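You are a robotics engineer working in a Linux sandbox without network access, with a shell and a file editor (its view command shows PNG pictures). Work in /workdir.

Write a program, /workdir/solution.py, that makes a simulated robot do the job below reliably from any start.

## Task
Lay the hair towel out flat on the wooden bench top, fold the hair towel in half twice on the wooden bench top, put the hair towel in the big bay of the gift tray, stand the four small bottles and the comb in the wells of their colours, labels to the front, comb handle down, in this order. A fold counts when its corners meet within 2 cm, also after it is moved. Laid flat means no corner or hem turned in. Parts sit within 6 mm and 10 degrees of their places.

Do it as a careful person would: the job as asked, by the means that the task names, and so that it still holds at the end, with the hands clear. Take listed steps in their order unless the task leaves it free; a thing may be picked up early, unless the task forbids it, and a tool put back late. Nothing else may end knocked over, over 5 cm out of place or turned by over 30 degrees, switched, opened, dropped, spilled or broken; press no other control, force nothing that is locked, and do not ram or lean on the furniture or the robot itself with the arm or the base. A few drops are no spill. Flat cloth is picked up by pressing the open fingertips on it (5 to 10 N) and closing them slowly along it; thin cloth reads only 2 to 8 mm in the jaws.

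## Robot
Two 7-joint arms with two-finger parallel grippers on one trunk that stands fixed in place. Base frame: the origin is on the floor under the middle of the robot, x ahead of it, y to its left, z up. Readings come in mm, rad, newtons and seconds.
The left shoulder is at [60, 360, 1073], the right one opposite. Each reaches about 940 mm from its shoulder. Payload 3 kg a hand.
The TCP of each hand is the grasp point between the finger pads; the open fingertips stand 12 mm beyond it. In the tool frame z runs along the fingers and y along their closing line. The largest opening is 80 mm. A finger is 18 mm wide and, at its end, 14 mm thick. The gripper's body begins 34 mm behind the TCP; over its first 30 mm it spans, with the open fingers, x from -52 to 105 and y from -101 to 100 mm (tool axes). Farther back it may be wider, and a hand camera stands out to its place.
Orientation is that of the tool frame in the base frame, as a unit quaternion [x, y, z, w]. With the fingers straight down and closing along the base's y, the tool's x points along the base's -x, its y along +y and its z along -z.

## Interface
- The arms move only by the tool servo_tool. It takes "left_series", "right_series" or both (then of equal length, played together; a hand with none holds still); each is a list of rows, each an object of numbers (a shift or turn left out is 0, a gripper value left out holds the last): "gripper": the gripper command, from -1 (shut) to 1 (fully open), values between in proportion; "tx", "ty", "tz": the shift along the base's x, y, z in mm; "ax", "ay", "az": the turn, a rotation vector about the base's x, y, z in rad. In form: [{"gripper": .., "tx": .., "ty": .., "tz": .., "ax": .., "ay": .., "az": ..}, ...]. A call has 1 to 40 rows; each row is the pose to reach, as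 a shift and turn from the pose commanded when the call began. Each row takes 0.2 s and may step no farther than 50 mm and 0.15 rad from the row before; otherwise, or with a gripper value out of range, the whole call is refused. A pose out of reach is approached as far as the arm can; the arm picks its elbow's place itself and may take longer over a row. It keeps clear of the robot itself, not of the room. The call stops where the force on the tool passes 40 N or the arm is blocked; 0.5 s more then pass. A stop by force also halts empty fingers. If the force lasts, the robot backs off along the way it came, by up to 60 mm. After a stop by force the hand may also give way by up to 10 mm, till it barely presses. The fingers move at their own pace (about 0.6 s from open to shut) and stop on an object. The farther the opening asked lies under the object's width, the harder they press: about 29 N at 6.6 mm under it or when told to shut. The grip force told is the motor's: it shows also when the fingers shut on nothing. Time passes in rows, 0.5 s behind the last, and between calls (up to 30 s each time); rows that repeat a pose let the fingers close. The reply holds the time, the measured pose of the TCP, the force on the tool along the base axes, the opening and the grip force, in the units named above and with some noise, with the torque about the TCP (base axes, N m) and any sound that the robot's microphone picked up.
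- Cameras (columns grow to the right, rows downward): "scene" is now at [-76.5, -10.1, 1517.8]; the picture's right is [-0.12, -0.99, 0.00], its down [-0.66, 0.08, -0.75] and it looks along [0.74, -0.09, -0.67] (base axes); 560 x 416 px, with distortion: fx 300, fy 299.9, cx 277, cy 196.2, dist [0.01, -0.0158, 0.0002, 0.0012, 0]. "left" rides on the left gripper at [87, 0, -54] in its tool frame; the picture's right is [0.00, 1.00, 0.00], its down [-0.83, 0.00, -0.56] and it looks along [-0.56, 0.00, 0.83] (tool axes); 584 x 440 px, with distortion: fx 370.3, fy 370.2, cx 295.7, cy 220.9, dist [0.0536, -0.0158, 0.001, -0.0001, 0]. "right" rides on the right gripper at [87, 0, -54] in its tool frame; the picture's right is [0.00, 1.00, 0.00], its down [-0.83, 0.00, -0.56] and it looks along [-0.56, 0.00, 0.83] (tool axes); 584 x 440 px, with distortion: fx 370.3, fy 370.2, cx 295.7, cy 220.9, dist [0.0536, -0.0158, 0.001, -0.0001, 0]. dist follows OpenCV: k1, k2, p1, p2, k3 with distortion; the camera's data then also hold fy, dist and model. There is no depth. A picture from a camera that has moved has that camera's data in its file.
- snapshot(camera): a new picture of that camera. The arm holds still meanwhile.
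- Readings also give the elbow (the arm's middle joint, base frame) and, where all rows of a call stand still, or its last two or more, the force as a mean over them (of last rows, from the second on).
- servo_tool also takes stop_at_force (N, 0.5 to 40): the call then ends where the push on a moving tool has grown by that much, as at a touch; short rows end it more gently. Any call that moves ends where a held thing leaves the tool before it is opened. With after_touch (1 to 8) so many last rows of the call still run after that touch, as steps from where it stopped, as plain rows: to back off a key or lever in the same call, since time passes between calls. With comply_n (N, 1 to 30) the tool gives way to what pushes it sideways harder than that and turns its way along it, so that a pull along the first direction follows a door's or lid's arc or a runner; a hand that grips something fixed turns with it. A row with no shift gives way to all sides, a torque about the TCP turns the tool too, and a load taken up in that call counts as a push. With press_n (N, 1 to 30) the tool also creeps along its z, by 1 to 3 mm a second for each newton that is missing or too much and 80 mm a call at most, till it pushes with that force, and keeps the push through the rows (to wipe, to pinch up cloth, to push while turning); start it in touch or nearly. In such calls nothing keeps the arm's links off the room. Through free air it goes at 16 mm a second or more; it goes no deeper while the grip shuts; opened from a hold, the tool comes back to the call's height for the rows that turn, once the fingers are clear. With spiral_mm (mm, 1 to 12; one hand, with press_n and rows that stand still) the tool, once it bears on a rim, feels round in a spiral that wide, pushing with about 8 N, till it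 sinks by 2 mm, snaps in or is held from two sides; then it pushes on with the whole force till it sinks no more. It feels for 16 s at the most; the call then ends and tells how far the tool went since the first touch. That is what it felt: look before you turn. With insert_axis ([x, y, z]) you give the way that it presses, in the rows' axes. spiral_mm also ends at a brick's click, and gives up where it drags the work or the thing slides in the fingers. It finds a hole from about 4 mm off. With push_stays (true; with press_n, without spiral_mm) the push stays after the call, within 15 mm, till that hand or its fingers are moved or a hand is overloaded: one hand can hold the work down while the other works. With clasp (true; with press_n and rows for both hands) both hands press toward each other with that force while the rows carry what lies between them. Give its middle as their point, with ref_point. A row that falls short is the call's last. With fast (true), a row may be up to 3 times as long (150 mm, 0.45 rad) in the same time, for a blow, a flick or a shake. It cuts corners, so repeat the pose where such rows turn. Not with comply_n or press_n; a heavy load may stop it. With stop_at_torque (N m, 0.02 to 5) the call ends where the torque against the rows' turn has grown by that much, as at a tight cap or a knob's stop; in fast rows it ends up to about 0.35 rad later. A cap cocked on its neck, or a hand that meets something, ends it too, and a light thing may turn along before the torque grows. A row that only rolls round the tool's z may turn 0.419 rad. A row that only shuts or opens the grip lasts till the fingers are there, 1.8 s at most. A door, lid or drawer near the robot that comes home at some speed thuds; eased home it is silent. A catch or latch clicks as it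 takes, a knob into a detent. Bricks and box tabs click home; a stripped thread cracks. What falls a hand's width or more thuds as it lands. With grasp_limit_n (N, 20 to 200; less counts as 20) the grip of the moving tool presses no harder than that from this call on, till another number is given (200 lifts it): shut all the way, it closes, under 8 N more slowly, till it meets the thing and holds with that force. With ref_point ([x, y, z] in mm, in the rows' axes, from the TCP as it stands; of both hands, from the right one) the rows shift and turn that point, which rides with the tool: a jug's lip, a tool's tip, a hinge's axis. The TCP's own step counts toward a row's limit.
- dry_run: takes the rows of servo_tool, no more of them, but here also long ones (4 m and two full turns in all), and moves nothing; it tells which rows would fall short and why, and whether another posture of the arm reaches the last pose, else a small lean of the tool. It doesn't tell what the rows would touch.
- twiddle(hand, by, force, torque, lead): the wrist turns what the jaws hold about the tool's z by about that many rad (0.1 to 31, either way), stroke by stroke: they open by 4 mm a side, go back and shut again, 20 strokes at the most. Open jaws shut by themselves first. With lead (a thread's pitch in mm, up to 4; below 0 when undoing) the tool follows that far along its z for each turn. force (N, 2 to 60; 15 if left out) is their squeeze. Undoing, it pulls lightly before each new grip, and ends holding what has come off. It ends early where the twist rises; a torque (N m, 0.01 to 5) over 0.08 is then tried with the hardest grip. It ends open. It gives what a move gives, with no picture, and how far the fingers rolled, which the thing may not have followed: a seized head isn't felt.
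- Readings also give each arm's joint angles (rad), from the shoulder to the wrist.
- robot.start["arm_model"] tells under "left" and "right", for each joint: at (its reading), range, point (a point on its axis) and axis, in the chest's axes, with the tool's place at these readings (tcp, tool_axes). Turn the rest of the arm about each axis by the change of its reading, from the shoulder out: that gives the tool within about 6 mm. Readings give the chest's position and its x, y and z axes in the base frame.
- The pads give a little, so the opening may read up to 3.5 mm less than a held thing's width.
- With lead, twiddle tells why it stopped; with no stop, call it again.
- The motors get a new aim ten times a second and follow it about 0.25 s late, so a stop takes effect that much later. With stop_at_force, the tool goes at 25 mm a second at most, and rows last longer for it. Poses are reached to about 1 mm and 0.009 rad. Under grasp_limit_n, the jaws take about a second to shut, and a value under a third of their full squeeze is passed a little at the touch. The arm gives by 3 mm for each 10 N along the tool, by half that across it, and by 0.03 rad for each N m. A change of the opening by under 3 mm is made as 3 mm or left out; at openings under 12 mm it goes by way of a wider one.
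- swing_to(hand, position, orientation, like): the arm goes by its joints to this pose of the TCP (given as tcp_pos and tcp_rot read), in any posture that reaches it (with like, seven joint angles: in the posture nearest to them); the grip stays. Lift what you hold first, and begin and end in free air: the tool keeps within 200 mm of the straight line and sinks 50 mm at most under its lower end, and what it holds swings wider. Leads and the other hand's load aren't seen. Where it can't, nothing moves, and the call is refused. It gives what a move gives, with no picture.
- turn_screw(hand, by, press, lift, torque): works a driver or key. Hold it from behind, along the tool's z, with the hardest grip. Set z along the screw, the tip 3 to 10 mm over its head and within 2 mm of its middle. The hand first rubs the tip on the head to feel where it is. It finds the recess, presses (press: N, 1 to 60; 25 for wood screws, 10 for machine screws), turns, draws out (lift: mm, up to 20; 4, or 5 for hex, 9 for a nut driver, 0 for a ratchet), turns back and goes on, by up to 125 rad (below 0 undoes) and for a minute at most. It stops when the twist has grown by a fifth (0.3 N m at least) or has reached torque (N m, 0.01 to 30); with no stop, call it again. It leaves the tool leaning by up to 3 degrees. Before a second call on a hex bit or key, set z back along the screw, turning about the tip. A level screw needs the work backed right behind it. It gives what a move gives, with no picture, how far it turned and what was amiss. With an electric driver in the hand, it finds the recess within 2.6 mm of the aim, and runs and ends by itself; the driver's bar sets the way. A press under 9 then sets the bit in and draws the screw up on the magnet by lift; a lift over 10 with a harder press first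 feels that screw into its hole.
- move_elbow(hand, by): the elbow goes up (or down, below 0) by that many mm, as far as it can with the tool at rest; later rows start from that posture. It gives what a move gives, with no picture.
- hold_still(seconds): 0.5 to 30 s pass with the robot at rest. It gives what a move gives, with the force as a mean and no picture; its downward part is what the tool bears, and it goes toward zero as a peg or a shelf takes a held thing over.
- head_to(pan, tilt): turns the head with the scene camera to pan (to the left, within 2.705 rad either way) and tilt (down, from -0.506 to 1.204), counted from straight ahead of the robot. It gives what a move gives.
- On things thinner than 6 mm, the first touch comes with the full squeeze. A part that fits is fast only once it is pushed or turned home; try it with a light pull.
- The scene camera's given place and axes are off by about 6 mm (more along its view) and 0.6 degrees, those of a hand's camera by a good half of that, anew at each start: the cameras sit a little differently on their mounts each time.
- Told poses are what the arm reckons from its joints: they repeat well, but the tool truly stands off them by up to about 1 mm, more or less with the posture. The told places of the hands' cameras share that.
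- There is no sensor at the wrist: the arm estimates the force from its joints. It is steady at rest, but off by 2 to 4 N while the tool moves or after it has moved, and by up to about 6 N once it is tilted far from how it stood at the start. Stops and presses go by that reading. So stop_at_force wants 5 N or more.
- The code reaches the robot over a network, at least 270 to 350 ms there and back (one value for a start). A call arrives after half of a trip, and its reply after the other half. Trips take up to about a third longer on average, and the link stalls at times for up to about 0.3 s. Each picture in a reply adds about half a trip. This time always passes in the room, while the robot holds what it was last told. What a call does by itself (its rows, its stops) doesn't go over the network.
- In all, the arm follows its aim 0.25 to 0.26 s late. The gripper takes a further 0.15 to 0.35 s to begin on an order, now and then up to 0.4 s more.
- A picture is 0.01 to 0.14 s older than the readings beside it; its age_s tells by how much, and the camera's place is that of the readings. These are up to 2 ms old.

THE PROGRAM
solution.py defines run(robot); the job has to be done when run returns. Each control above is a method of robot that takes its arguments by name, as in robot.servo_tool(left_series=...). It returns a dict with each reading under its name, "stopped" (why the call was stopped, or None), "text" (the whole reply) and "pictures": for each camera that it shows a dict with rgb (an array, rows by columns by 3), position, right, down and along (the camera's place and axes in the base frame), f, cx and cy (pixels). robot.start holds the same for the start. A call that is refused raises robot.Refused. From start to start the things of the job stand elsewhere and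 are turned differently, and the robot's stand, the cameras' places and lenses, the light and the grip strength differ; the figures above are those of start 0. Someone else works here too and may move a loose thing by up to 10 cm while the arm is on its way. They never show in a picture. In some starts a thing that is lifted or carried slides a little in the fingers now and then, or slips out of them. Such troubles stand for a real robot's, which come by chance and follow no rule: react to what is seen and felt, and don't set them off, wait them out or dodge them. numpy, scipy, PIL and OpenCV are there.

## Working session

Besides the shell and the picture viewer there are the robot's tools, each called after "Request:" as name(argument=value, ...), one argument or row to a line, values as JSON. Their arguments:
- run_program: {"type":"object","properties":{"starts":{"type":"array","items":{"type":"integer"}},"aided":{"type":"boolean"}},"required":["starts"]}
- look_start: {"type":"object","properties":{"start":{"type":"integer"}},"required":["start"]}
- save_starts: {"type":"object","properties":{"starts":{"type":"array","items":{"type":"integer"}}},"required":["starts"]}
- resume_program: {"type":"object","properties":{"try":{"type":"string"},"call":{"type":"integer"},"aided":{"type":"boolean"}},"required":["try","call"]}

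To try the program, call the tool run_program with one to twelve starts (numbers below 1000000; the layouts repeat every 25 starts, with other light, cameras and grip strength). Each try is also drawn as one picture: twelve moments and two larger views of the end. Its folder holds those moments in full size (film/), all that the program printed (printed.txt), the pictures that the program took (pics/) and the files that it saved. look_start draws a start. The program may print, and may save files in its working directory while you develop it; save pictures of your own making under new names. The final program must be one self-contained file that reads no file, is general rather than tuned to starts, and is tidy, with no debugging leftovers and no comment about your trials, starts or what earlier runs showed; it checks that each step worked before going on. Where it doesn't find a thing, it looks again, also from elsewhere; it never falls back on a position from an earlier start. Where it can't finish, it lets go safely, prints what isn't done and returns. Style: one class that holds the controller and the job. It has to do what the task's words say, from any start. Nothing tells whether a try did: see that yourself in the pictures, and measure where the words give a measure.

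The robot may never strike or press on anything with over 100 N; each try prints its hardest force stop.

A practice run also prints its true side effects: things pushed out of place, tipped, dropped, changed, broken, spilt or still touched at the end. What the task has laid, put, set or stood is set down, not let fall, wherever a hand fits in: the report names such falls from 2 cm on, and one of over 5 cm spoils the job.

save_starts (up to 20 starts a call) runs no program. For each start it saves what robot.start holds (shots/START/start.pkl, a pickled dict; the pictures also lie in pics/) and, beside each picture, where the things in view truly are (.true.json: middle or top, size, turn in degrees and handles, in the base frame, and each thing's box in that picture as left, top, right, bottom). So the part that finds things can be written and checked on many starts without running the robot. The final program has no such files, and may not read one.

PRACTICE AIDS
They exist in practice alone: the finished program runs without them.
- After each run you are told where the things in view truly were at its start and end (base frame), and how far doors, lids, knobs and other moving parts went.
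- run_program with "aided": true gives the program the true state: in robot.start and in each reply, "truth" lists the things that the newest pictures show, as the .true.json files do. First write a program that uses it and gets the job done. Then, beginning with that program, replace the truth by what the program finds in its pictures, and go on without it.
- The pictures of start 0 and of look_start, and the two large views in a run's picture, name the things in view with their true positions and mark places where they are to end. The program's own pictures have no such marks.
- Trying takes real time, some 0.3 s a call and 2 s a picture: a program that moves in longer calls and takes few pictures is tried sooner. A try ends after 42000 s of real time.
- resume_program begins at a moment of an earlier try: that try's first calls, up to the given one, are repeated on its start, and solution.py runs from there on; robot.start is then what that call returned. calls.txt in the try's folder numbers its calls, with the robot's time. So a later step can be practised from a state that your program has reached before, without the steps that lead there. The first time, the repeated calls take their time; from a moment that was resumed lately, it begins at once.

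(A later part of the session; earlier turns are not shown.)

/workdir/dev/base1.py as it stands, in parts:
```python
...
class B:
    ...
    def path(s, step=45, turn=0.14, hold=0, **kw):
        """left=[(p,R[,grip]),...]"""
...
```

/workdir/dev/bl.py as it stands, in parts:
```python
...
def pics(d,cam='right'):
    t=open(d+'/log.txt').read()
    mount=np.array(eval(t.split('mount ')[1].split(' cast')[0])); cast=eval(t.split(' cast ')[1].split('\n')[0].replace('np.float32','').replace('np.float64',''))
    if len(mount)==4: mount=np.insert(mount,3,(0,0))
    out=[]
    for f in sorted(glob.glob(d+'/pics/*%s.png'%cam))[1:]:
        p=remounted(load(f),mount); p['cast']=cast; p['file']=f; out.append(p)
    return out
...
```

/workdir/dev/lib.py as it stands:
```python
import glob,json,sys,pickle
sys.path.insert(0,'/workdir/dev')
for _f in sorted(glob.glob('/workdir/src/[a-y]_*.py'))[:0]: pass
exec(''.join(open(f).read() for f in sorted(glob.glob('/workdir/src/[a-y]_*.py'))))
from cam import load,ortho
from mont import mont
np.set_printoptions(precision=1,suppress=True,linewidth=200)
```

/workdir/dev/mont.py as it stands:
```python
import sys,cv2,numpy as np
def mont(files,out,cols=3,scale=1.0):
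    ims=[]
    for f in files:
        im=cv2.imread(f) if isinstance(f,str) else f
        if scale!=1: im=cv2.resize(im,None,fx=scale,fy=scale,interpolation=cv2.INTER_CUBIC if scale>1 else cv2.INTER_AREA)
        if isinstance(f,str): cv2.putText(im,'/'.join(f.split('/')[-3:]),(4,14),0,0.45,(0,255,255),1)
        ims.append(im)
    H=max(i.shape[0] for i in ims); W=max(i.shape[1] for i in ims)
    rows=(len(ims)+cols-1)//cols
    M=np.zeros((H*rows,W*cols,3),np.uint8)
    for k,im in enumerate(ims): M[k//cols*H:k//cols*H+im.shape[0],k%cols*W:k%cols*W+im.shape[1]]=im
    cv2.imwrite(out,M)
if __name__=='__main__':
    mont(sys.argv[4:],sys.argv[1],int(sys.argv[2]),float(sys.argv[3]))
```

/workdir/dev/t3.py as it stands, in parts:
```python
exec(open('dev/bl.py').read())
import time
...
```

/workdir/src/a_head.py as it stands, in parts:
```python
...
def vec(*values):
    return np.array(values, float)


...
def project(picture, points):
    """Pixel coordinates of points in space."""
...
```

```bash
cd /workdir; cut -c1-210 runs/034_start0/log.txt | head -90
```

```text
rough [704.0, -344.0, 780.0]
#13 t29 measure_tray [] -> None | w 80.1 80.1 | 
tray [704.6, -341.4, 780.0] -0.24 mount [-2.4931397249988363, 1.0703209978415131, 1.2201976835984718, -0.3186149401356166, 0.3917595534317913, 0.3668945330703678] cast (np.float32(-0.0038788393), np.float32(0.0
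  search serum [567.2, -615.6, 788.3] [0.0, 0.0, 1.0] 0.00 0.24
  search hair oil [719.1, -581.8, 778.9] [0.0, 0.0, 1.0] 0.00 0.50
  search shampoo [572.7, -681.2, 777.8] [0.0, 0.0, 1.0] -82.35 0.39
  search conditioner [627.4, -595.9, 787.0] [0.0, 0.0, 1.0] 164.18 0.63
  search comb [568.4, -554.1, 790.2] [0.0, 0.0, 1.0] 173.04 0.40
  inspect hair oil [718.6, -582.5, 780.0] [0.0, 0.0, 57.3] -55.00 0.49 13.81 | T [719.0, -581.0] z780.0 y129.0 t0
PLAN hair oil 0.00 28 [0.0, 0.0, 55.0] [[718.6, -582.5, 835.0] -25.00 [0.0, 0.0] None] [[833.3, -359.0, 839.0] 29.76 [0.0, 0.0] None]
  hover hair oil [2.5, -1.2, -2.7] -55.00 0.50 | T [719.0, -581.0] z780.0 y129.0 t0
  shut 27.70 28 23.20 [-1.00 0.30 -0.30]
  held hair oil [-1.4, -1.2, 3.5] [-1.3, -0.7, -0.0] 0.40 [833.6, -358.6, 819.6] | T [832.0, -358.0] z822.0 y-176.0 t0
  tray [-0.4, -0.4, 0.0] 0.64 [832.9, -359.4, 784.0]
  down None [0.4, -0.3, 1.2] [-1.70 -0.20 2.70]
#33 t74 transfer  -> None | w 80.1 41.4 | 
  inspect hair oil [828.8, -358.9, 783.0] [2.9, -0.1, 57.2] 2.77 0.39 8.57 | T [833.0, -357.0] z784.0 y-176.0 t0
  keep serum [0.1, -0.3, 0.0] 0.24
  keep shampoo [0.1, -0.2, -0.3] 0.38
  keep conditioner [-0.0, -0.3, 0.2] 0.60
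  keep comb [-0.7, -0.5, 1.3] 0.39
  inspect shampoo [572.8, -681.7, 778.8] [0.0, 0.0, 57.3] -76.90 0.64 0.00 | T [574.0, -681.0] z780.0 y14.0 t0
PLAN shampoo 6.03 37.00 [0.0, 0.0, 78.0] [[572.8, -681.7, 856.8] 103.10 [0.0, 0.0] None] [[833.7, -266.0, 862.0] -0.24 [0.0, 0.0] None]
  hover shampoo [0.1, -0.8, 0.8] -75.63 0.52 | T [574.0, -681.0] z780.0 y14.0 t0
  shut 37.00 37.00 23.70 [-2.30 -1.00 0.30]
  held shampoo [0.4, -0.9, 0.3] [-0.8, 0.2, -0.0] 0.65 [834.0, -265.5, 819.9] | T [833.0, -264.0] z821.0 y-91.0 t0
  tray [-0.5, 0.0, 0.0] 0.52 [833.2, -266.0, 784.0]
  down None [0.3, 0.6, -0.5] [-0.70 0.30 2.00]
#58 t126 transfer  -> None | w 80.1 51.0 | 
  inspect shampoo [833.2, -264.3, 783.2] [-0.2, -0.6, 57.3] -179.66 0.59 0.00 | T [833.0, -263.0] z784.0 y-91.0 t0
  keep serum [-0.1, -0.1, -0.3] 0.43
  keep conditioner [-0.3, -0.3, 0.3] 0.63
  keep comb [-1.0, -0.7, 0.9] 0.38
  inspect conditioner [627.6, -595.7, 786.7] [0.0, 0.0, 57.3] 165.32 0.75 0.00 | T [628.0, -595.0] z788.0 y-105.0 t0
PLAN conditioner 18.89 23.00 [0.0, 0.0, 86.0] [[627.6, -595.7, 872.7] 75.32 [7.6, 29.0] None] [[833.5, -315.0, 870.0] 89.76 [0.1, 30.0] None]
  hover conditioner [0.0, -0.1, 0.9] 164.38 0.72 | T [628.0, -595.0] z788.0 y-105.0 t0
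  shut 22.70 23.00 23.10 [0.10 1.10 0.50]
  held conditioner [0.3, -0.1, 0.3] [-0.5, -0.5, -0.0] 0.49 [833.5, -314.2, 820.3] | T [833.0, -312.0] z820.0 y-89.0 t0
  tray [0.0, 1.5, 0.0] 0.35 [833.5, -313.6, 784.0]
  down None [0.6, -0.3, 0.2] [0.80 0.60 -0.20]
#83 t175 transfer  -> None | w 80.1 36.7 | 
  inspect conditioner [833.6, -312.6, 783.1] [0.1, -0.5, 57.3] -177.58 0.59 0.00 | T [834.0, -312.0] z784.0 y-89.0 t0
  keep serum [-0.4, 0.1, 0.2] 0.43
  keep comb [-1.2, -0.5, 1.0] 0.38
  inspect serum [567.2, -615.6, 787.6] [0.0, 0.0, 57.3] -90.00 0.58 14.63 | T [568.0, -615.0] z788.0 y-90.0 t0
PLAN serum 10.93 18 [0.0, 0.0, 85.0] [[567.2, -615.6, 872.6] 30.00 [19.5, 11.2] None] [[833.2, -393.8, 869.0] -60.24 [11.2, -19.5] None]
  hover serum [3.2, 1.7, -1.7] -90.00 0.48 | T [568.0, -615.0] z788.0 y-90.0 t0
  shut 17.90 18 23.10 [-1.60 -1.20 1.50]
  held serum [-0.0, -1.3, 1.1] [0.2, -0.2, -0.0] 0.40 [833.0, -393.1, 819.9] | T [832.0, -390.0] z822.0 y-180.0 t0
  tray [-0.2, 0.4, 0.0] 0.44 [833.0, -393.4, 784.0]
  down None [0.6, -0.0, -0.1] [-2.30 -2.60 0.10]
#108 t223 transfer  -> None | w 80.1 31.9 | 
  inspect serum [829.8, -394.3, 782.9] [1.9, 2.6, 57.2] -156.26 0.41 1.34 | T [833.0, -389.0] z784.0 y-180.0 t0
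  search serum [820.5, -407.1, 794.1] [0.0, 0.0, 1.0] 0.00 0.37
  keep comb [-1.2, -0.6, -3.9] 0.43
  search comb [567.2, -554.5, 779.0] [0.0, 0.0, 1.0] 175.59 0.49
  inspect serum [817.5, -406.7, 792.5] [0.0, 0.0, 57.3] -76.00 0.07 5.54 | T [833.0, -389.0] z784.0 y-180.0 t0
Standing the things in their wells: the serum is not where it seemed to be.
  search serum [814.3, -409.9, 795.2] [0.5, 0.8, 0.1] 52.16 0.35
  keep comb [0.1, -0.2, -0.4] 0.51
  inspect comb [567.9, -556.0, 781.7] [0.0, 0.0, 57.3] 178.95 0.50 0.00 | T [568.0, -559.0] z788.0 y-90.0 t0
PLAN comb 0.46 5.00 [0.0, 0.0, 112.0] [[567.9, -556.0, 893.7] 88.95 [0.0, 0.0] None] [[833.0, -428.0, 896.0] -0.24 [0.0, 0.0] None]
  hover comb [-0.4, -4.3, 1.0] 175.88 0.42 | T [568.0, -559.0] z788.0 y-90.0 t0
  shut 5.90 5.00 29.00 [-1.60 -0.80 0.10]
  held comb [1.5, -0.6, 2.2] [-3.9, -0.0, -0.1] 0.52 [831.7, -428.2, 819.3] | T [834.0, -426.0] z824.0 y-179.0 t1
  tray [-1.2, 2.3, 0.0] 0.58 [831.8, -425.7, 784.0]
   #140 stopped stopped in row 6 (right hand): the force on the tool changed by as much as was asked; the commanded pose now l
  down stopped in row 6 (right hand): the force on the tool changed by as much as was asked; the commanded pose now lies on the row's line, as far along as the tool got [1.0, -0.2, 21.5] [-0.50 0.40 1.30]
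  held comb [-0.3, 0.6, 1.6] [-1.0, -0.3, -0.0] 0.51 [831.1, -426.0, 820.0] | T [836.0, -423.0] z822.0 y-179.0 t4
  tray [-0.1, -0.1, 0.0] 0.60 [831.7, -425.9, 784.0]
   #144 stopped stopped in row 6 (right hand): the force on the tool changed by as much as was asked; the commanded pose now l
  down stopped in row 6 (right hand): the force on the tool changed by as much as was asked; the commanded pose now lies on the row's line, as far along as the tool got [-0.1, -0.3, 22.6] [0.10 0.50 1.10]
  held comb [-2.3, -0.3, -0.1] [-0.4, -0.0, 0.0] 0.51 [831.6, -425.4, 820.1] | T [838.0, -423.0] z821.0 y-179.0 t5
  tray [-0.2, -0.3, 0.0] 0.58 [831.5, -426.2, 784.0]
   #148 stopped stopped in row 6 (right hand): the force on the tool changed by as much as was asked; the commanded pose now l
  down stopped in row 6 (right hand): the force on the tool changed by as much as was asked; the commanded pose now lies on the row's line, as far along as the tool got [-0.1, 0.1, 23.3] [-2.20 0.90 1.00]
  held comb [-0.7, -1.1, 1.8] [0.1, -2.8, -0.1] 0.49 [567.6, -561.0, 818.8] | T [568.0, -559.0] z824.0 y-93.0 t0
   #154 stopped stopped in row 13 (right hand): the force on the tool changed by as much as was asked; the commanded pose now 
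  down stopped in row 13 (right hand): the force on the tool changed by as much as was asked; the commanded pose now lies on the row's line, as far along as the tool got [0.1, -0.1, 2.4] [-1.70 -0.60 0.40]
#155 t311 transfer  -> !! the comb does not go in | w 80.1 19.9 | 
Standing the things in their wells: the comb does not go in.
  keep serum [0.4, 0.5, -0.5] 0.38
  search comb [581.1, -584.1, 796.6] [-0.2, -1.0, -0.1] 117.82 0.79
  inspect comb [581.1, -585.7, 799.4] [-11.9, -55.8, -5.3] 148.41 0.65 0.00 | T [572.0, -650.0] z779.0 y-11.0 t96
Standing the things in their wells: no grip can be found.
  keep serum [1.1, 0.7, -1.0] 0.32
  keep comb [0.2, 0.9, -1.5] 0.78
Standing the things in their wells: no grip can be found.
  keep serum [0.7, -0.2, 0.5] 0.38
  keep comb [-0.0, 0.8, -1.4] 0.77
```

```bash
cd /workdir && cut -c1-210 runs/034_start2/log.txt | head -50
```

```text
rough [712.0, -240.0, 780.0]
#13 t29 measure_tray [] -> None | w 80.1 80.1 | 
tray [704.8, -238.0, 780.0] 0.03 mount [-3.2455544585649925, 1.5344208692617929, 0.3717284997389605, -0.2207157271490802, 0.07459134206064258, -0.27508603082090066] cast (np.float32(0.018741097), np.float32(-0.
  search serum [569.3, -513.0, 788.6] [0.0, 0.0, 1.0] 0.00 0.37
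  search hair oil [698.0, -384.0, 780.7] [0.0, 0.0, 1.0] 0.00 0.48
  search shampoo [697.6, -480.1, 779.1] [0.0, 0.0, 1.0] 15.81 0.57
  search conditioner [629.0, -493.3, 787.9] [0.0, 0.0, 1.0] 166.14 0.59
  search comb [568.9, -452.1, 783.7] [0.0, 0.0, 1.0] -176.07 0.33
  inspect hair oil [697.5, -384.7, 780.5] [0.0, 0.0, 57.3] -82.00 0.48 13.74 | T [697.0, -386.0] z780.0 y-82.0 t0
PLAN hair oil 1.68 28 [0.0, 0.0, 55.0] [[697.5, -384.7, 835.5] -67.00 [0.0, 0.0] None] [[833.6, -255.0, 839.0] 15.03 [0.0, 0.0] None]
  hover hair oil [0.9, -1.8, -2.6] -82.00 0.34 | T [697.0, -386.0] z780.0 y-82.0 t0
  shut 27.60 28 24.80 [-1.20 0.90 -0.10]
  held hair oil [-0.3, 0.4, 2.2] [-0.7, -0.2, -0.0] 0.45 [833.5, -255.5, 820.0] | T [832.0, -257.0] z822.0 y0.0 t0
  tray [-0.4, -0.5, 0.0] 0.69 [833.2, -255.6, 784.0]
  down None [0.2, -0.1, 0.5] [-0.60 2.40 0.10]
#33 t74 transfer  -> None | w 80.1 41.6 | 
  inspect hair oil [833.4, -253.6, 784.8] [-1.3, -2.0, 57.3] 9.00 0.47 4.79 | T [832.0, -258.0] z784.0 y0.0 t0
  keep serum [-0.2, 0.2, -0.7] 0.39
  search hair oil [833.9, -337.0, 792.4] [0.0, 0.0, 1.0] 0.00 0.17
  keep shampoo [0.5, 0.5, -0.7] 0.58
  keep conditioner [0.1, 0.2, -0.5] 0.58
  keep comb [0.1, -0.1, 2.5] 0.34
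  search hair oil [832.1, -254.5, 783.7] [0.0, 0.0, 1.0] 0.00 0.53
  inspect hair oil [832.1, -255.9, 784.7] [0.0, 0.0, 57.3] 9.00 0.46 5.30 | T [832.0, -258.0] z784.0 y0.0 t0
PLAN hair oil 2.41 28 [0.0, 0.0, 55.0] [[832.1, -255.9, 839.7] 39.00 [0.0, 0.0] None] [[833.6, -255.0, 839.0] 30.03 [0.0, 0.0] None]
  hover hair oil [1.3, 0.4, -2.5] 9.00 0.41 | T [832.0, -258.0] z784.0 y0.0 t0
  shut 27.60 28 21.90 [-0.30 0.60 0.70]
  held hair oil [0.4, 0.2, 1.7] [-0.9, 0.0, -0.0] 0.45 [832.7, -254.6, 819.5] | T [831.0, -257.0] z821.0 y-10.0 t0
  tray [-1.1, -1.0, 0.0] 0.68 [832.5, -256.1, 784.0]
  down None [0.3, -0.1, 0.0] [0.30 1.20 0.00]
#62 t131 transfer  -> None | w 80.1 41.6 | 
  inspect hair oil [831.8, -254.3, 785.0] [-0.8, -2.1, 57.3] -8.98 0.46 2.43 | T [831.0, -259.0] z784.0 y-10.0 t0
  keep serum [-0.3, -0.0, -0.4] 0.40
  search hair oil [811.9, -322.3, 783.0] [0.0, 0.0, 1.0] 0.00 0.23
  keep shampoo [0.3, 0.2, -0.3] 0.57
  keep conditioner [-0.0, -0.1, -0.0] 0.58
  keep comb [0.1, -0.3, 2.7] 0.30
  inspect hair oil [807.8, -323.6, 782.5] [0.0, 0.0, 57.3] -90.00 0.18 0.76 | T [831.0, -259.0] z784.0 y-10.0 t0
Standing the things in their wells: the hair oil is not where it seemed to be.
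  keep serum [-0.1, 0.3, -0.2] 0.40
  search hair oil [811.5, -323.0, 786.1] [0.0, 0.0, 1.0] 0.00 0.20
  keep shampoo [0.4, 0.4, -0.1] 0.57
  keep conditioner [0.2, 0.2, -0.1] 0.57
  keep comb [0.1, 0.0, 2.2] 0.35
  inspect hair oil [808.5, -325.5, 785.0] [0.0, 0.0, 57.3] 81.00 0.16 1.97 | T [831.0, -259.0] z784.0 y-10.0 t0
Standing the things in their wells: the hair oil is not where it seemed to be.
  keep serum [-0.1, -0.2, 0.4] 0.37
  search hair oil [811.1, -323.9, 786.8] [0.0, 0.0, 1.0] 0.00 0.20
  keep shampoo [0.1, 0.1, 0.2] 0.56
  keep conditioner [-0.1, -0.2, 0.3] 0.55
```

```bash
cd /workdir && ls runs/034_start0/pics | tr '\n' ' ' | cut -c1-1500; echo; sed -n 128,158p runs/034_start0/calls.txt | cut -c1-150; grep -n -A22 'PLAN comb' runs/034_start3/log.txt | cut -c1-200 | head -40;  grep -n -A16 'PLAN comb' runs/034_start7/log.txt | cut -c1-200 | head -30
```

```text
000_left.json 000_left.png 000_right.json 000_right.png 000_scene.json 000_scene.png 004_scene.json 004_scene.png 007_right.json 007_right.png 009_right.json 009_right.png 012_right.json 012_right.png 015_right.json 015_right.png 017_right.json 017_right.png 020_right.json 020_right.png 022_right.json 022_right.png 025_right.json 025_right.png 027_right.json 027_right.png 030_right.json 030_right.png 039_right.json 039_right.png 047_right.json 047_right.png 050_right.json 050_right.png 053_right.json 053_right.png 055_right.json 055_right.png 058_right.json 058_right.png 060_right.json 060_right.png 063_right.json 063_right.png 072_right.json 072_right.png 079_right.json 079_right.png 082_right.json 082_right.png 084_right.json 084_right.png 087_right.json 087_right.png 089_right.json 089_right.png 091_right.json 091_right.png 094_right.json 094_right.png 103_right.json 103_right.png 110_right.json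 110_right.png 112_right.json 112_right.png 115_right.json 115_right.png 117_right.json 117_right.png 119_right.json 119_right.png 122_right.json 122_right.png 124_right.json 124_right.png 132_right.json 132_right.png 139_right.json 139_right.png 141_right.json 141_right.png 144_right.json 144_right.png 146_right.json 146_right.png 148_right.json 148_right.png 151_right.json 151_right.png 153_right.json 153_right.png 155_right.json 155_right.png 157_right.json 157_right.png 160_right.json 160_right.png 162_right.json 162_right.png 170_right.json 170_right.png 174_right.json 174_righ

128 262.2 s servo_tool
129 262.5 s snapshot
130 267.9 s servo_tool
131 268.2 s snapshot
132 271.2 s servo_tool
133 273.0 s servo_tool
134 275.5 s servo_tool
135 278.7 s servo_tool
136 280.8 s servo_tool
137 282.2 s servo_tool
138 282.5 s snapshot
139 283.9 s servo_tool
140 286.1 s servo_tool
141 287.5 s servo_tool
142 287.8 s snapshot
143 289.3 s servo_tool
144 291.2 s servo_tool
145 292.7 s servo_tool
146 293.0 s snapshot
147 294.4 s servo_tool
148 296.5 s servo_tool
149 298.2 s servo_tool
150 302.0 s servo_tool
151 303.4 s servo_tool
152 303.7 s snapshot
153 305.1 s servo_tool
154 308.8 s servo_tool
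155 310.6 s servo_tool
156 312.3 s servo_tool
157 315.9 s servo_tool
158 316.2 s snapshot
82:PLAN comb 2.50 5.00 [0.0, 0.0, 112.0] [[568.8, -355.9, 921.2] 89.48 [0.1, 7.5] None] [[834.2, -226.4, 896.0] -0.06 [7.5, -0.0] None]
83-  hover comb [0.4, -1.7, 0.1] 178.10 0.49 | T [568.0, -359.0] z788.0 y-90.0 t0
84-  shut 5.60 5.00 22.00 [1.20 -1.00 3.60]
85-   #172 stopped stopped in row 3 (right hand): the force on the tool passed its limit at 40 N (the readings are from after the
86-  held comb [1.1, -0.3, 0.9] [0.1, -2.7, -0.0] 0.46 [568.9, -358.0, 845.7] | T [569.0, -360.0] z828.0 y-92.0 t1
87-  down None [-0.4, -0.5, 1.0] [-2.80 -0.60 0.80]
88-#179 t367 transfer  -> !! stopped in row 3 (right hand): the force on the tool passed  | w 79.9 20.0 | 
89-Standing the things in their wells: stopped in row 3 (right hand): the force on the tool passed its limit at 40 N (the readings are from after the stop); the commanded pose is now the measured one.
90-  keep serum [0.7, 2.1, -1.4] 0.42
91-  search comb [573.8, -387.2, 778.8] [-0.1, -1.0, 0.1] -4.32 0.55
92-  inspect comb [579.2, -384.9, 773.8] [-6.4, -56.4, 8.1] -5.98 0.44 0.00 | T [565.0, -452.0] z780.0 y88.0 t91
93:PLAN comb 20.97 5.00 [0.0, 0.0, 112.0] [[566.6, -495.0, 789.7] -94.51 [7.4, 43.8] None] [[834.2, -226.4, 896.0] -0.06 [37.5, -0.0] None]
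94-  hover comb [-2.2, -1.0, -3.6] -6.03 0.23 | T [565.0, -452.0] z780.0 y88.0 t91
95-   #191 stopped stopped in row 4 (right hand): the force on the tool changed by as much as was asked; the commanded pose now l
96-#191 t393 transfer  -> !! stopped in row 4 (right hand): the force on the tool changed | w 79.9 19.1 | 
97-Standing the things in their wells: stopped in row 4 (right hand): the force on the tool changed by as much as was asked; the commanded pose now lies on the row's line, as far along as the tool got
98-  keep serum [1.5, 2.5, -2.2] 0.43
99-  search comb [563.7, -514.1, 801.2] [0.1, 1.0, 0.1] -4.95 0.41
100-  inspect comb [563.8, -517.6, 798.2] [1.8, 56.8, 7.0] -3.73 0.38 0.00 | T [565.0, -452.0] z780.0 y88.0 t91
101-Standing the things in their wells: no grip can be found.
102-  keep serum [0.7, 1.1, -0.8] 0.42
103-  keep comb [3.0, -3.8, -12.0] 0.50
104-  search comb [562.5, -525.3, 800.8] [0.1, 1.0, 0.1] -4.80 0.42
105-  inspect comb [564.4, -519.0, 797.5] [1.6, 56.9, 6.8] -3.60 0.40 0.00 | T [565.0, -452.0] z780.0 y88.0 t91
106-Standing the things in their wells: no grip can be found.
107-  keep serum [0.6, 1.3, -2.2] 0.40
108-  keep comb [2.6, -3.1, -11.0] 0.49
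109-  search comb [573.2, -387.8, 779.5] [-0.1, -1.0, 0.1] -3.75 0.54
110-  inspect comb [570.7, -385.1, 786.6] [-2.1, -57.2, 1.6] -2.03 0.54 0.00 | T [565.0, -452.0] z780.0 y88.0 t91
111:PLAN comb 27.75 5.00 [0.1, 5.1, 112.1] [[566.7, -497.0, 794.9] -91.81 [1.9, 35.8] None] [[829.1, -226.3, 896.1] -0.06 [52.5, -0.1] None]
112-  hover comb [-2.6, 0.7, 0.4] -2.18 0.60 | T [565.0, -452.0] z780.0 y88.0 t91
113-  shut 5.90 5.00 21.30 [0.90 2.20 4.00]
114-  held comb [-6.0, -0.6, 5.2] [-8.6, -0.1, -0.6] 0.34 [833.2, -225.8, 819.5] | T [829.0, -226.0] z820.0 y0.0 t3
115-  tray [0.6, -0.2, 0.0] 0.35 [834.9, -226.6, 784.0]
116-   #227 stopped stopped in row 11 (right hand): the force on the tool changed by as much as was asked; the commanded pose now 
117-  down stopped in row 11 (right hand): the force on the tool changed by as much as was asked; the commanded pose now lies on the row's line, as far along as the tool got [1.2, -0.6, 13.6] [0.60 -0
118-  held comb [-2.7, 0.1, -0.2] [-4.6, -0.1, -0.2] 0.36 [834.3, -226.3, 820.1] | T [846.0, -225.0] z813.0 y0.0 t11
119-  tray [-1.2, 0.1, 0.0] 0.42 [833.6, -226.4, 784.0]
120-   #231 stopped stopped in row 8 (right hand): the force on the tool changed by as much as was asked; the commanded pose now l
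121-  down stopped in row 8 (right hand): the force on the tool changed by as much as was asked; the commanded pose now lies on the row's line, as far along as the tool got [-0.1, 0.3, 16.0] [3.50 -0.
74:PLAN comb 0.00 5.00 [0.0, 0.0, 112.0] [[564.2, -451.8, 895.0] 88.58 [0.0, 0.0] None] [[832.9, -325.5, 896.0] -0.10 [0.0, 0.0] None]
75-  hover comb [-0.7, -4.0, 0.6] -178.50 0.50 | T [564.0, -456.0] z788.0 y-90.0 t0
76-  shut 6.00 5.00 23.80 [-0.10 -0.60 0.30]
77-  held comb [-1.3, -0.3, 1.2] [-4.6, 0.5, -0.2] 0.47 [832.6, -325.1, 819.6] | T [833.0, -325.0] z824.0 y180.0 t1
78-  tray [0.2, 1.8, 0.0] 0.65 [833.1, -323.6, 784.0]
79-   #162 stopped stopped in row 6 (right hand): the force on the tool changed by as much as was asked; the commanded pose now l
80-  down stopped in row 6 (right hand): the force on the tool changed by as much as was asked; the commanded pose now lies on the row's line, as far along as the tool got [0.6, -0.3, 21.6] [-0.40 0.3
81-  held comb [-0.8, 0.9, 1.7] [-1.9, -0.3, -0.0] 0.49 [832.8, -324.1, 819.7] | T [840.0, -324.0] z822.0 y180.0 t5
82-  tray [-0.2, 0.3, 0.0] 0.66 [832.9, -323.4, 784.0]
83-   #165 right hand out of reach, approached as far as the arm can: row 1 (row 1: the arm is stretched; short by 6.0 mm and 0.017 rad)
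84-   #166 stopped stopped in row 7 (right hand): the force on the tool changed by as much as was asked; the commanded pose now l
85-  down stopped in row 7 (right hand): the force on the tool changed by as much as was asked; the commanded pose now lies on the row's line, as far along as the tool got [-1.3, 1.4, 23.0] [-0.70 -1.
86-   #167 right hand out of reach, approached as far as the arm can: row 1 (row 1: the arm is stretched; short by 12.0 mm and 0.017 rad)
87-  held comb [-1.4, -0.0, -0.6] [-1.4, 0.1, -0.0] 0.55 [830.6, -323.0, 808.2] | T [840.0, -324.0] z809.0 y180.0 t6
88-  tray [0.2, -0.1, 0.0] 0.64 [833.1, -323.4, 784.0]
89-   #169 right hand out of reach, approached as far as the arm can: row 1 (row 1: the arm is stretched; short by 10.0 mm and 0.035 rad)
90-   #170 right hand out of reach, approached as far as the arm can: row 3 (row 3: the arm is stretched; short by 4.0 mm and 0.0 rad)
--
99:PLAN comb 16.25 5.00 [0.0, -0.2, 112.0] [[564.7, -503.3, 800.5] 88.93 [0.7, -34.8] None] [[832.7, -325.5, 896.0] -0.10 [52.5, -0.1] None]
100-  hover comb [0.2, -0.2, 0.3] -1.01 0.45 | T [564.0, -551.0] z780.0 y90.0 t91
101-   #189 stopped stopped in row 3 (right hand): the force on the tool changed by as much as was asked; the commanded pose now l
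102-#189 t383 transfer  -> !! stopped in row 3 (right hand): the force on the tool changed | w 79.9 17.8 | 
103-Standing the things in their wells: stopped in row 3 (right hand): the force on the tool changed by as much as was asked; the commanded pose now lies on the row's line, as far along as the tool go
104-  keep serum [0.9, 0.4, -0.5] 0.39
105-  search comb [570.1, -466.7, 777.7] [-0.0, -1.0, 0.1] 177.97 0.47
106-  inspect comb [568.5, -466.2, 781.9] [-1.2, -57.2, 2.1] 178.86 0.38 0.00 | T [564.0, -551.0] z780.0 y90.0 t91
107:PLAN comb 20.77 5.00 [-0.0, -0.7, 112.0] [[566.2, -578.1, 786.8] -90.84 [1.5, 35.3] None] [[832.1, -325.5, 896.0] -0.10 [52.5, -0.1] None]
108-  hover comb [1.4, 0.3, -2.0] 178.61 0.02 | T [564.0, -551.0] z780.0 y90.0 t91
109-#200 t407 transfer  -> !! the comb is not where it was | w 79.9 20.0 | 
110-Standing the things in their wells: the comb is not where it was.
```

```bash
cd /workdir && python3 - <<'E'
import sys; sys.path.insert(0,'dev')
from mont import mont
import cv2,numpy as np
d='runs/034_start0/pics/'
def crop(f,s=2.2):
    im=cv2.imread(d+f); im=np.clip(im*1.3,0,255).astype(np.uint8)
    return cv2.resize(im[120:440,172:422],None,fx=s,fy=s,interpolation=cv2.INTER_CUBIC)
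mont([crop(f+'_right.png') for f in ('157','160','162','170','174','030')],'/tmp/m.png',3)
E
```

```text
(no output)
```

View /tmp/m.png

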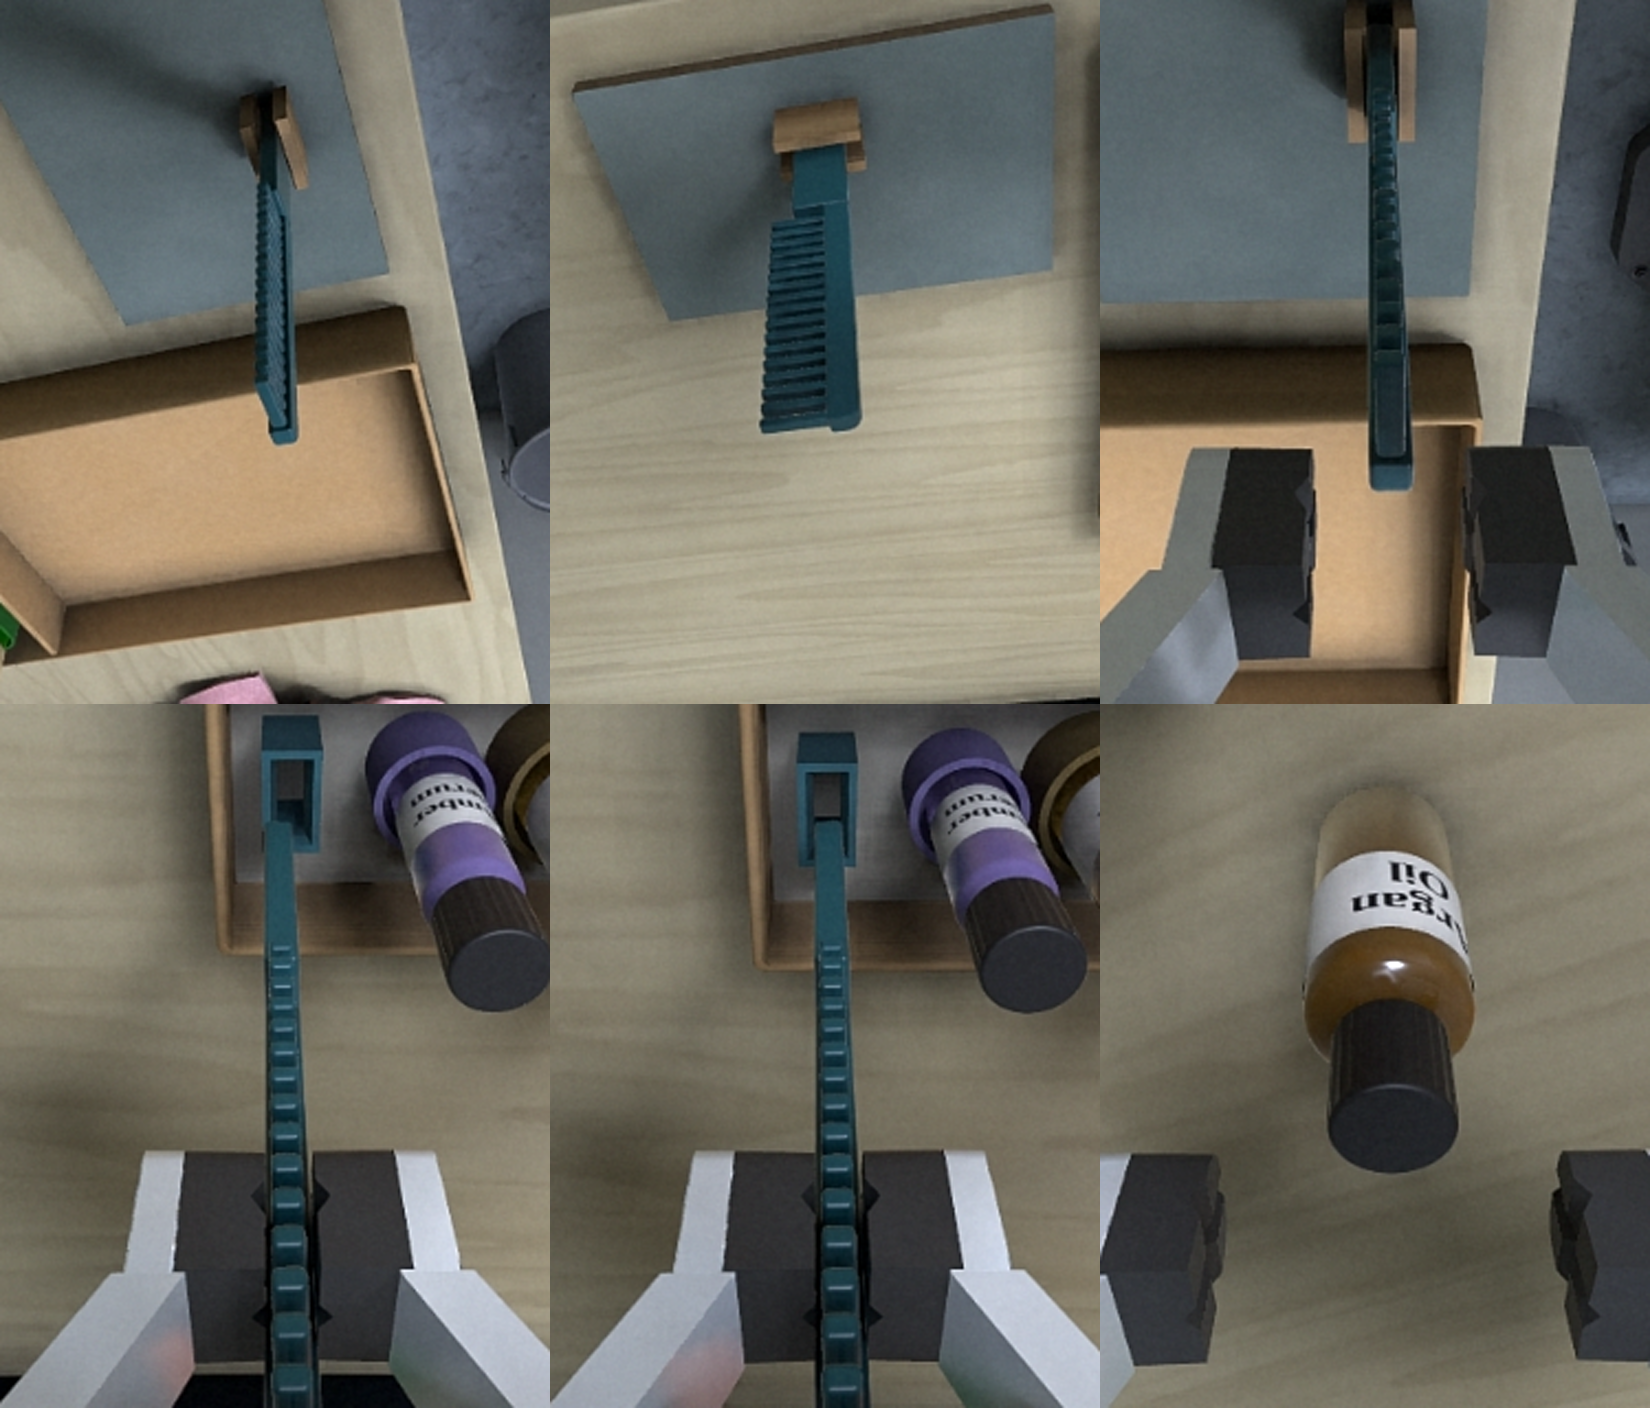

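```bash
cd /workdir && cat > /tmp/a.py <<'E'
exec(open('dev/bl.py').read())
P={int(p['file'].split('/')[-1][:3]):p for p in pics('runs/034_start0')}
def ortho3(p,o,u,v,ur,vr,s=6):
    U,Vv=np.meshgrid(np.arange(ur[0],ur[1],1/s),np.arange(vr[1],vr[0],-1/s))
    uv=project(p,o+U[...,None]*u+Vv[...,None]*v).astype(np.float32)
    im=cv2.remap(np.clip(p['rgb'][:,:,::-1]*2.0,0,255).astype(np.uint8),uv,None,cv2.INTER_CUBIC)
    for z in range(0,141,10): cv2.line(im,(0,int((vr[1]-z)*s)),(14,int((vr[1]-z)*s)),(0,255,255),1); cv2.putText(im,str(z),(16,int((vr[1]-z)*s)+4),0,.4,(0,255,255),1)
    for y in range(-15,21,5): cv2.line(im,(int((y-ur[0])*s),0),(int((y-ur[0])*s),20 if y else 40),(0,255,255),1)
    return im
o=vec(567.6,-556.6,788); ims=[]
for k,x in ((160,-3),(160,-1.4),(157,-3)):
    ims.append(ortho3(P[k],o+(x,0,0),vec(0,-1,0),vec(0,0,1),(-24,26),(-5,145)))
for k,y in ((162,-16),(162,-9)):
    ims.append(ortho3(P[k],o+(0,y,0),vec(1,0,0),vec(0,0,1),(-24,26),(-5,145)))
cv2.imwrite('/tmp/m.png',np.hstack(ims))
E
python3 /tmp/a.py
```

```text
(no output)
```

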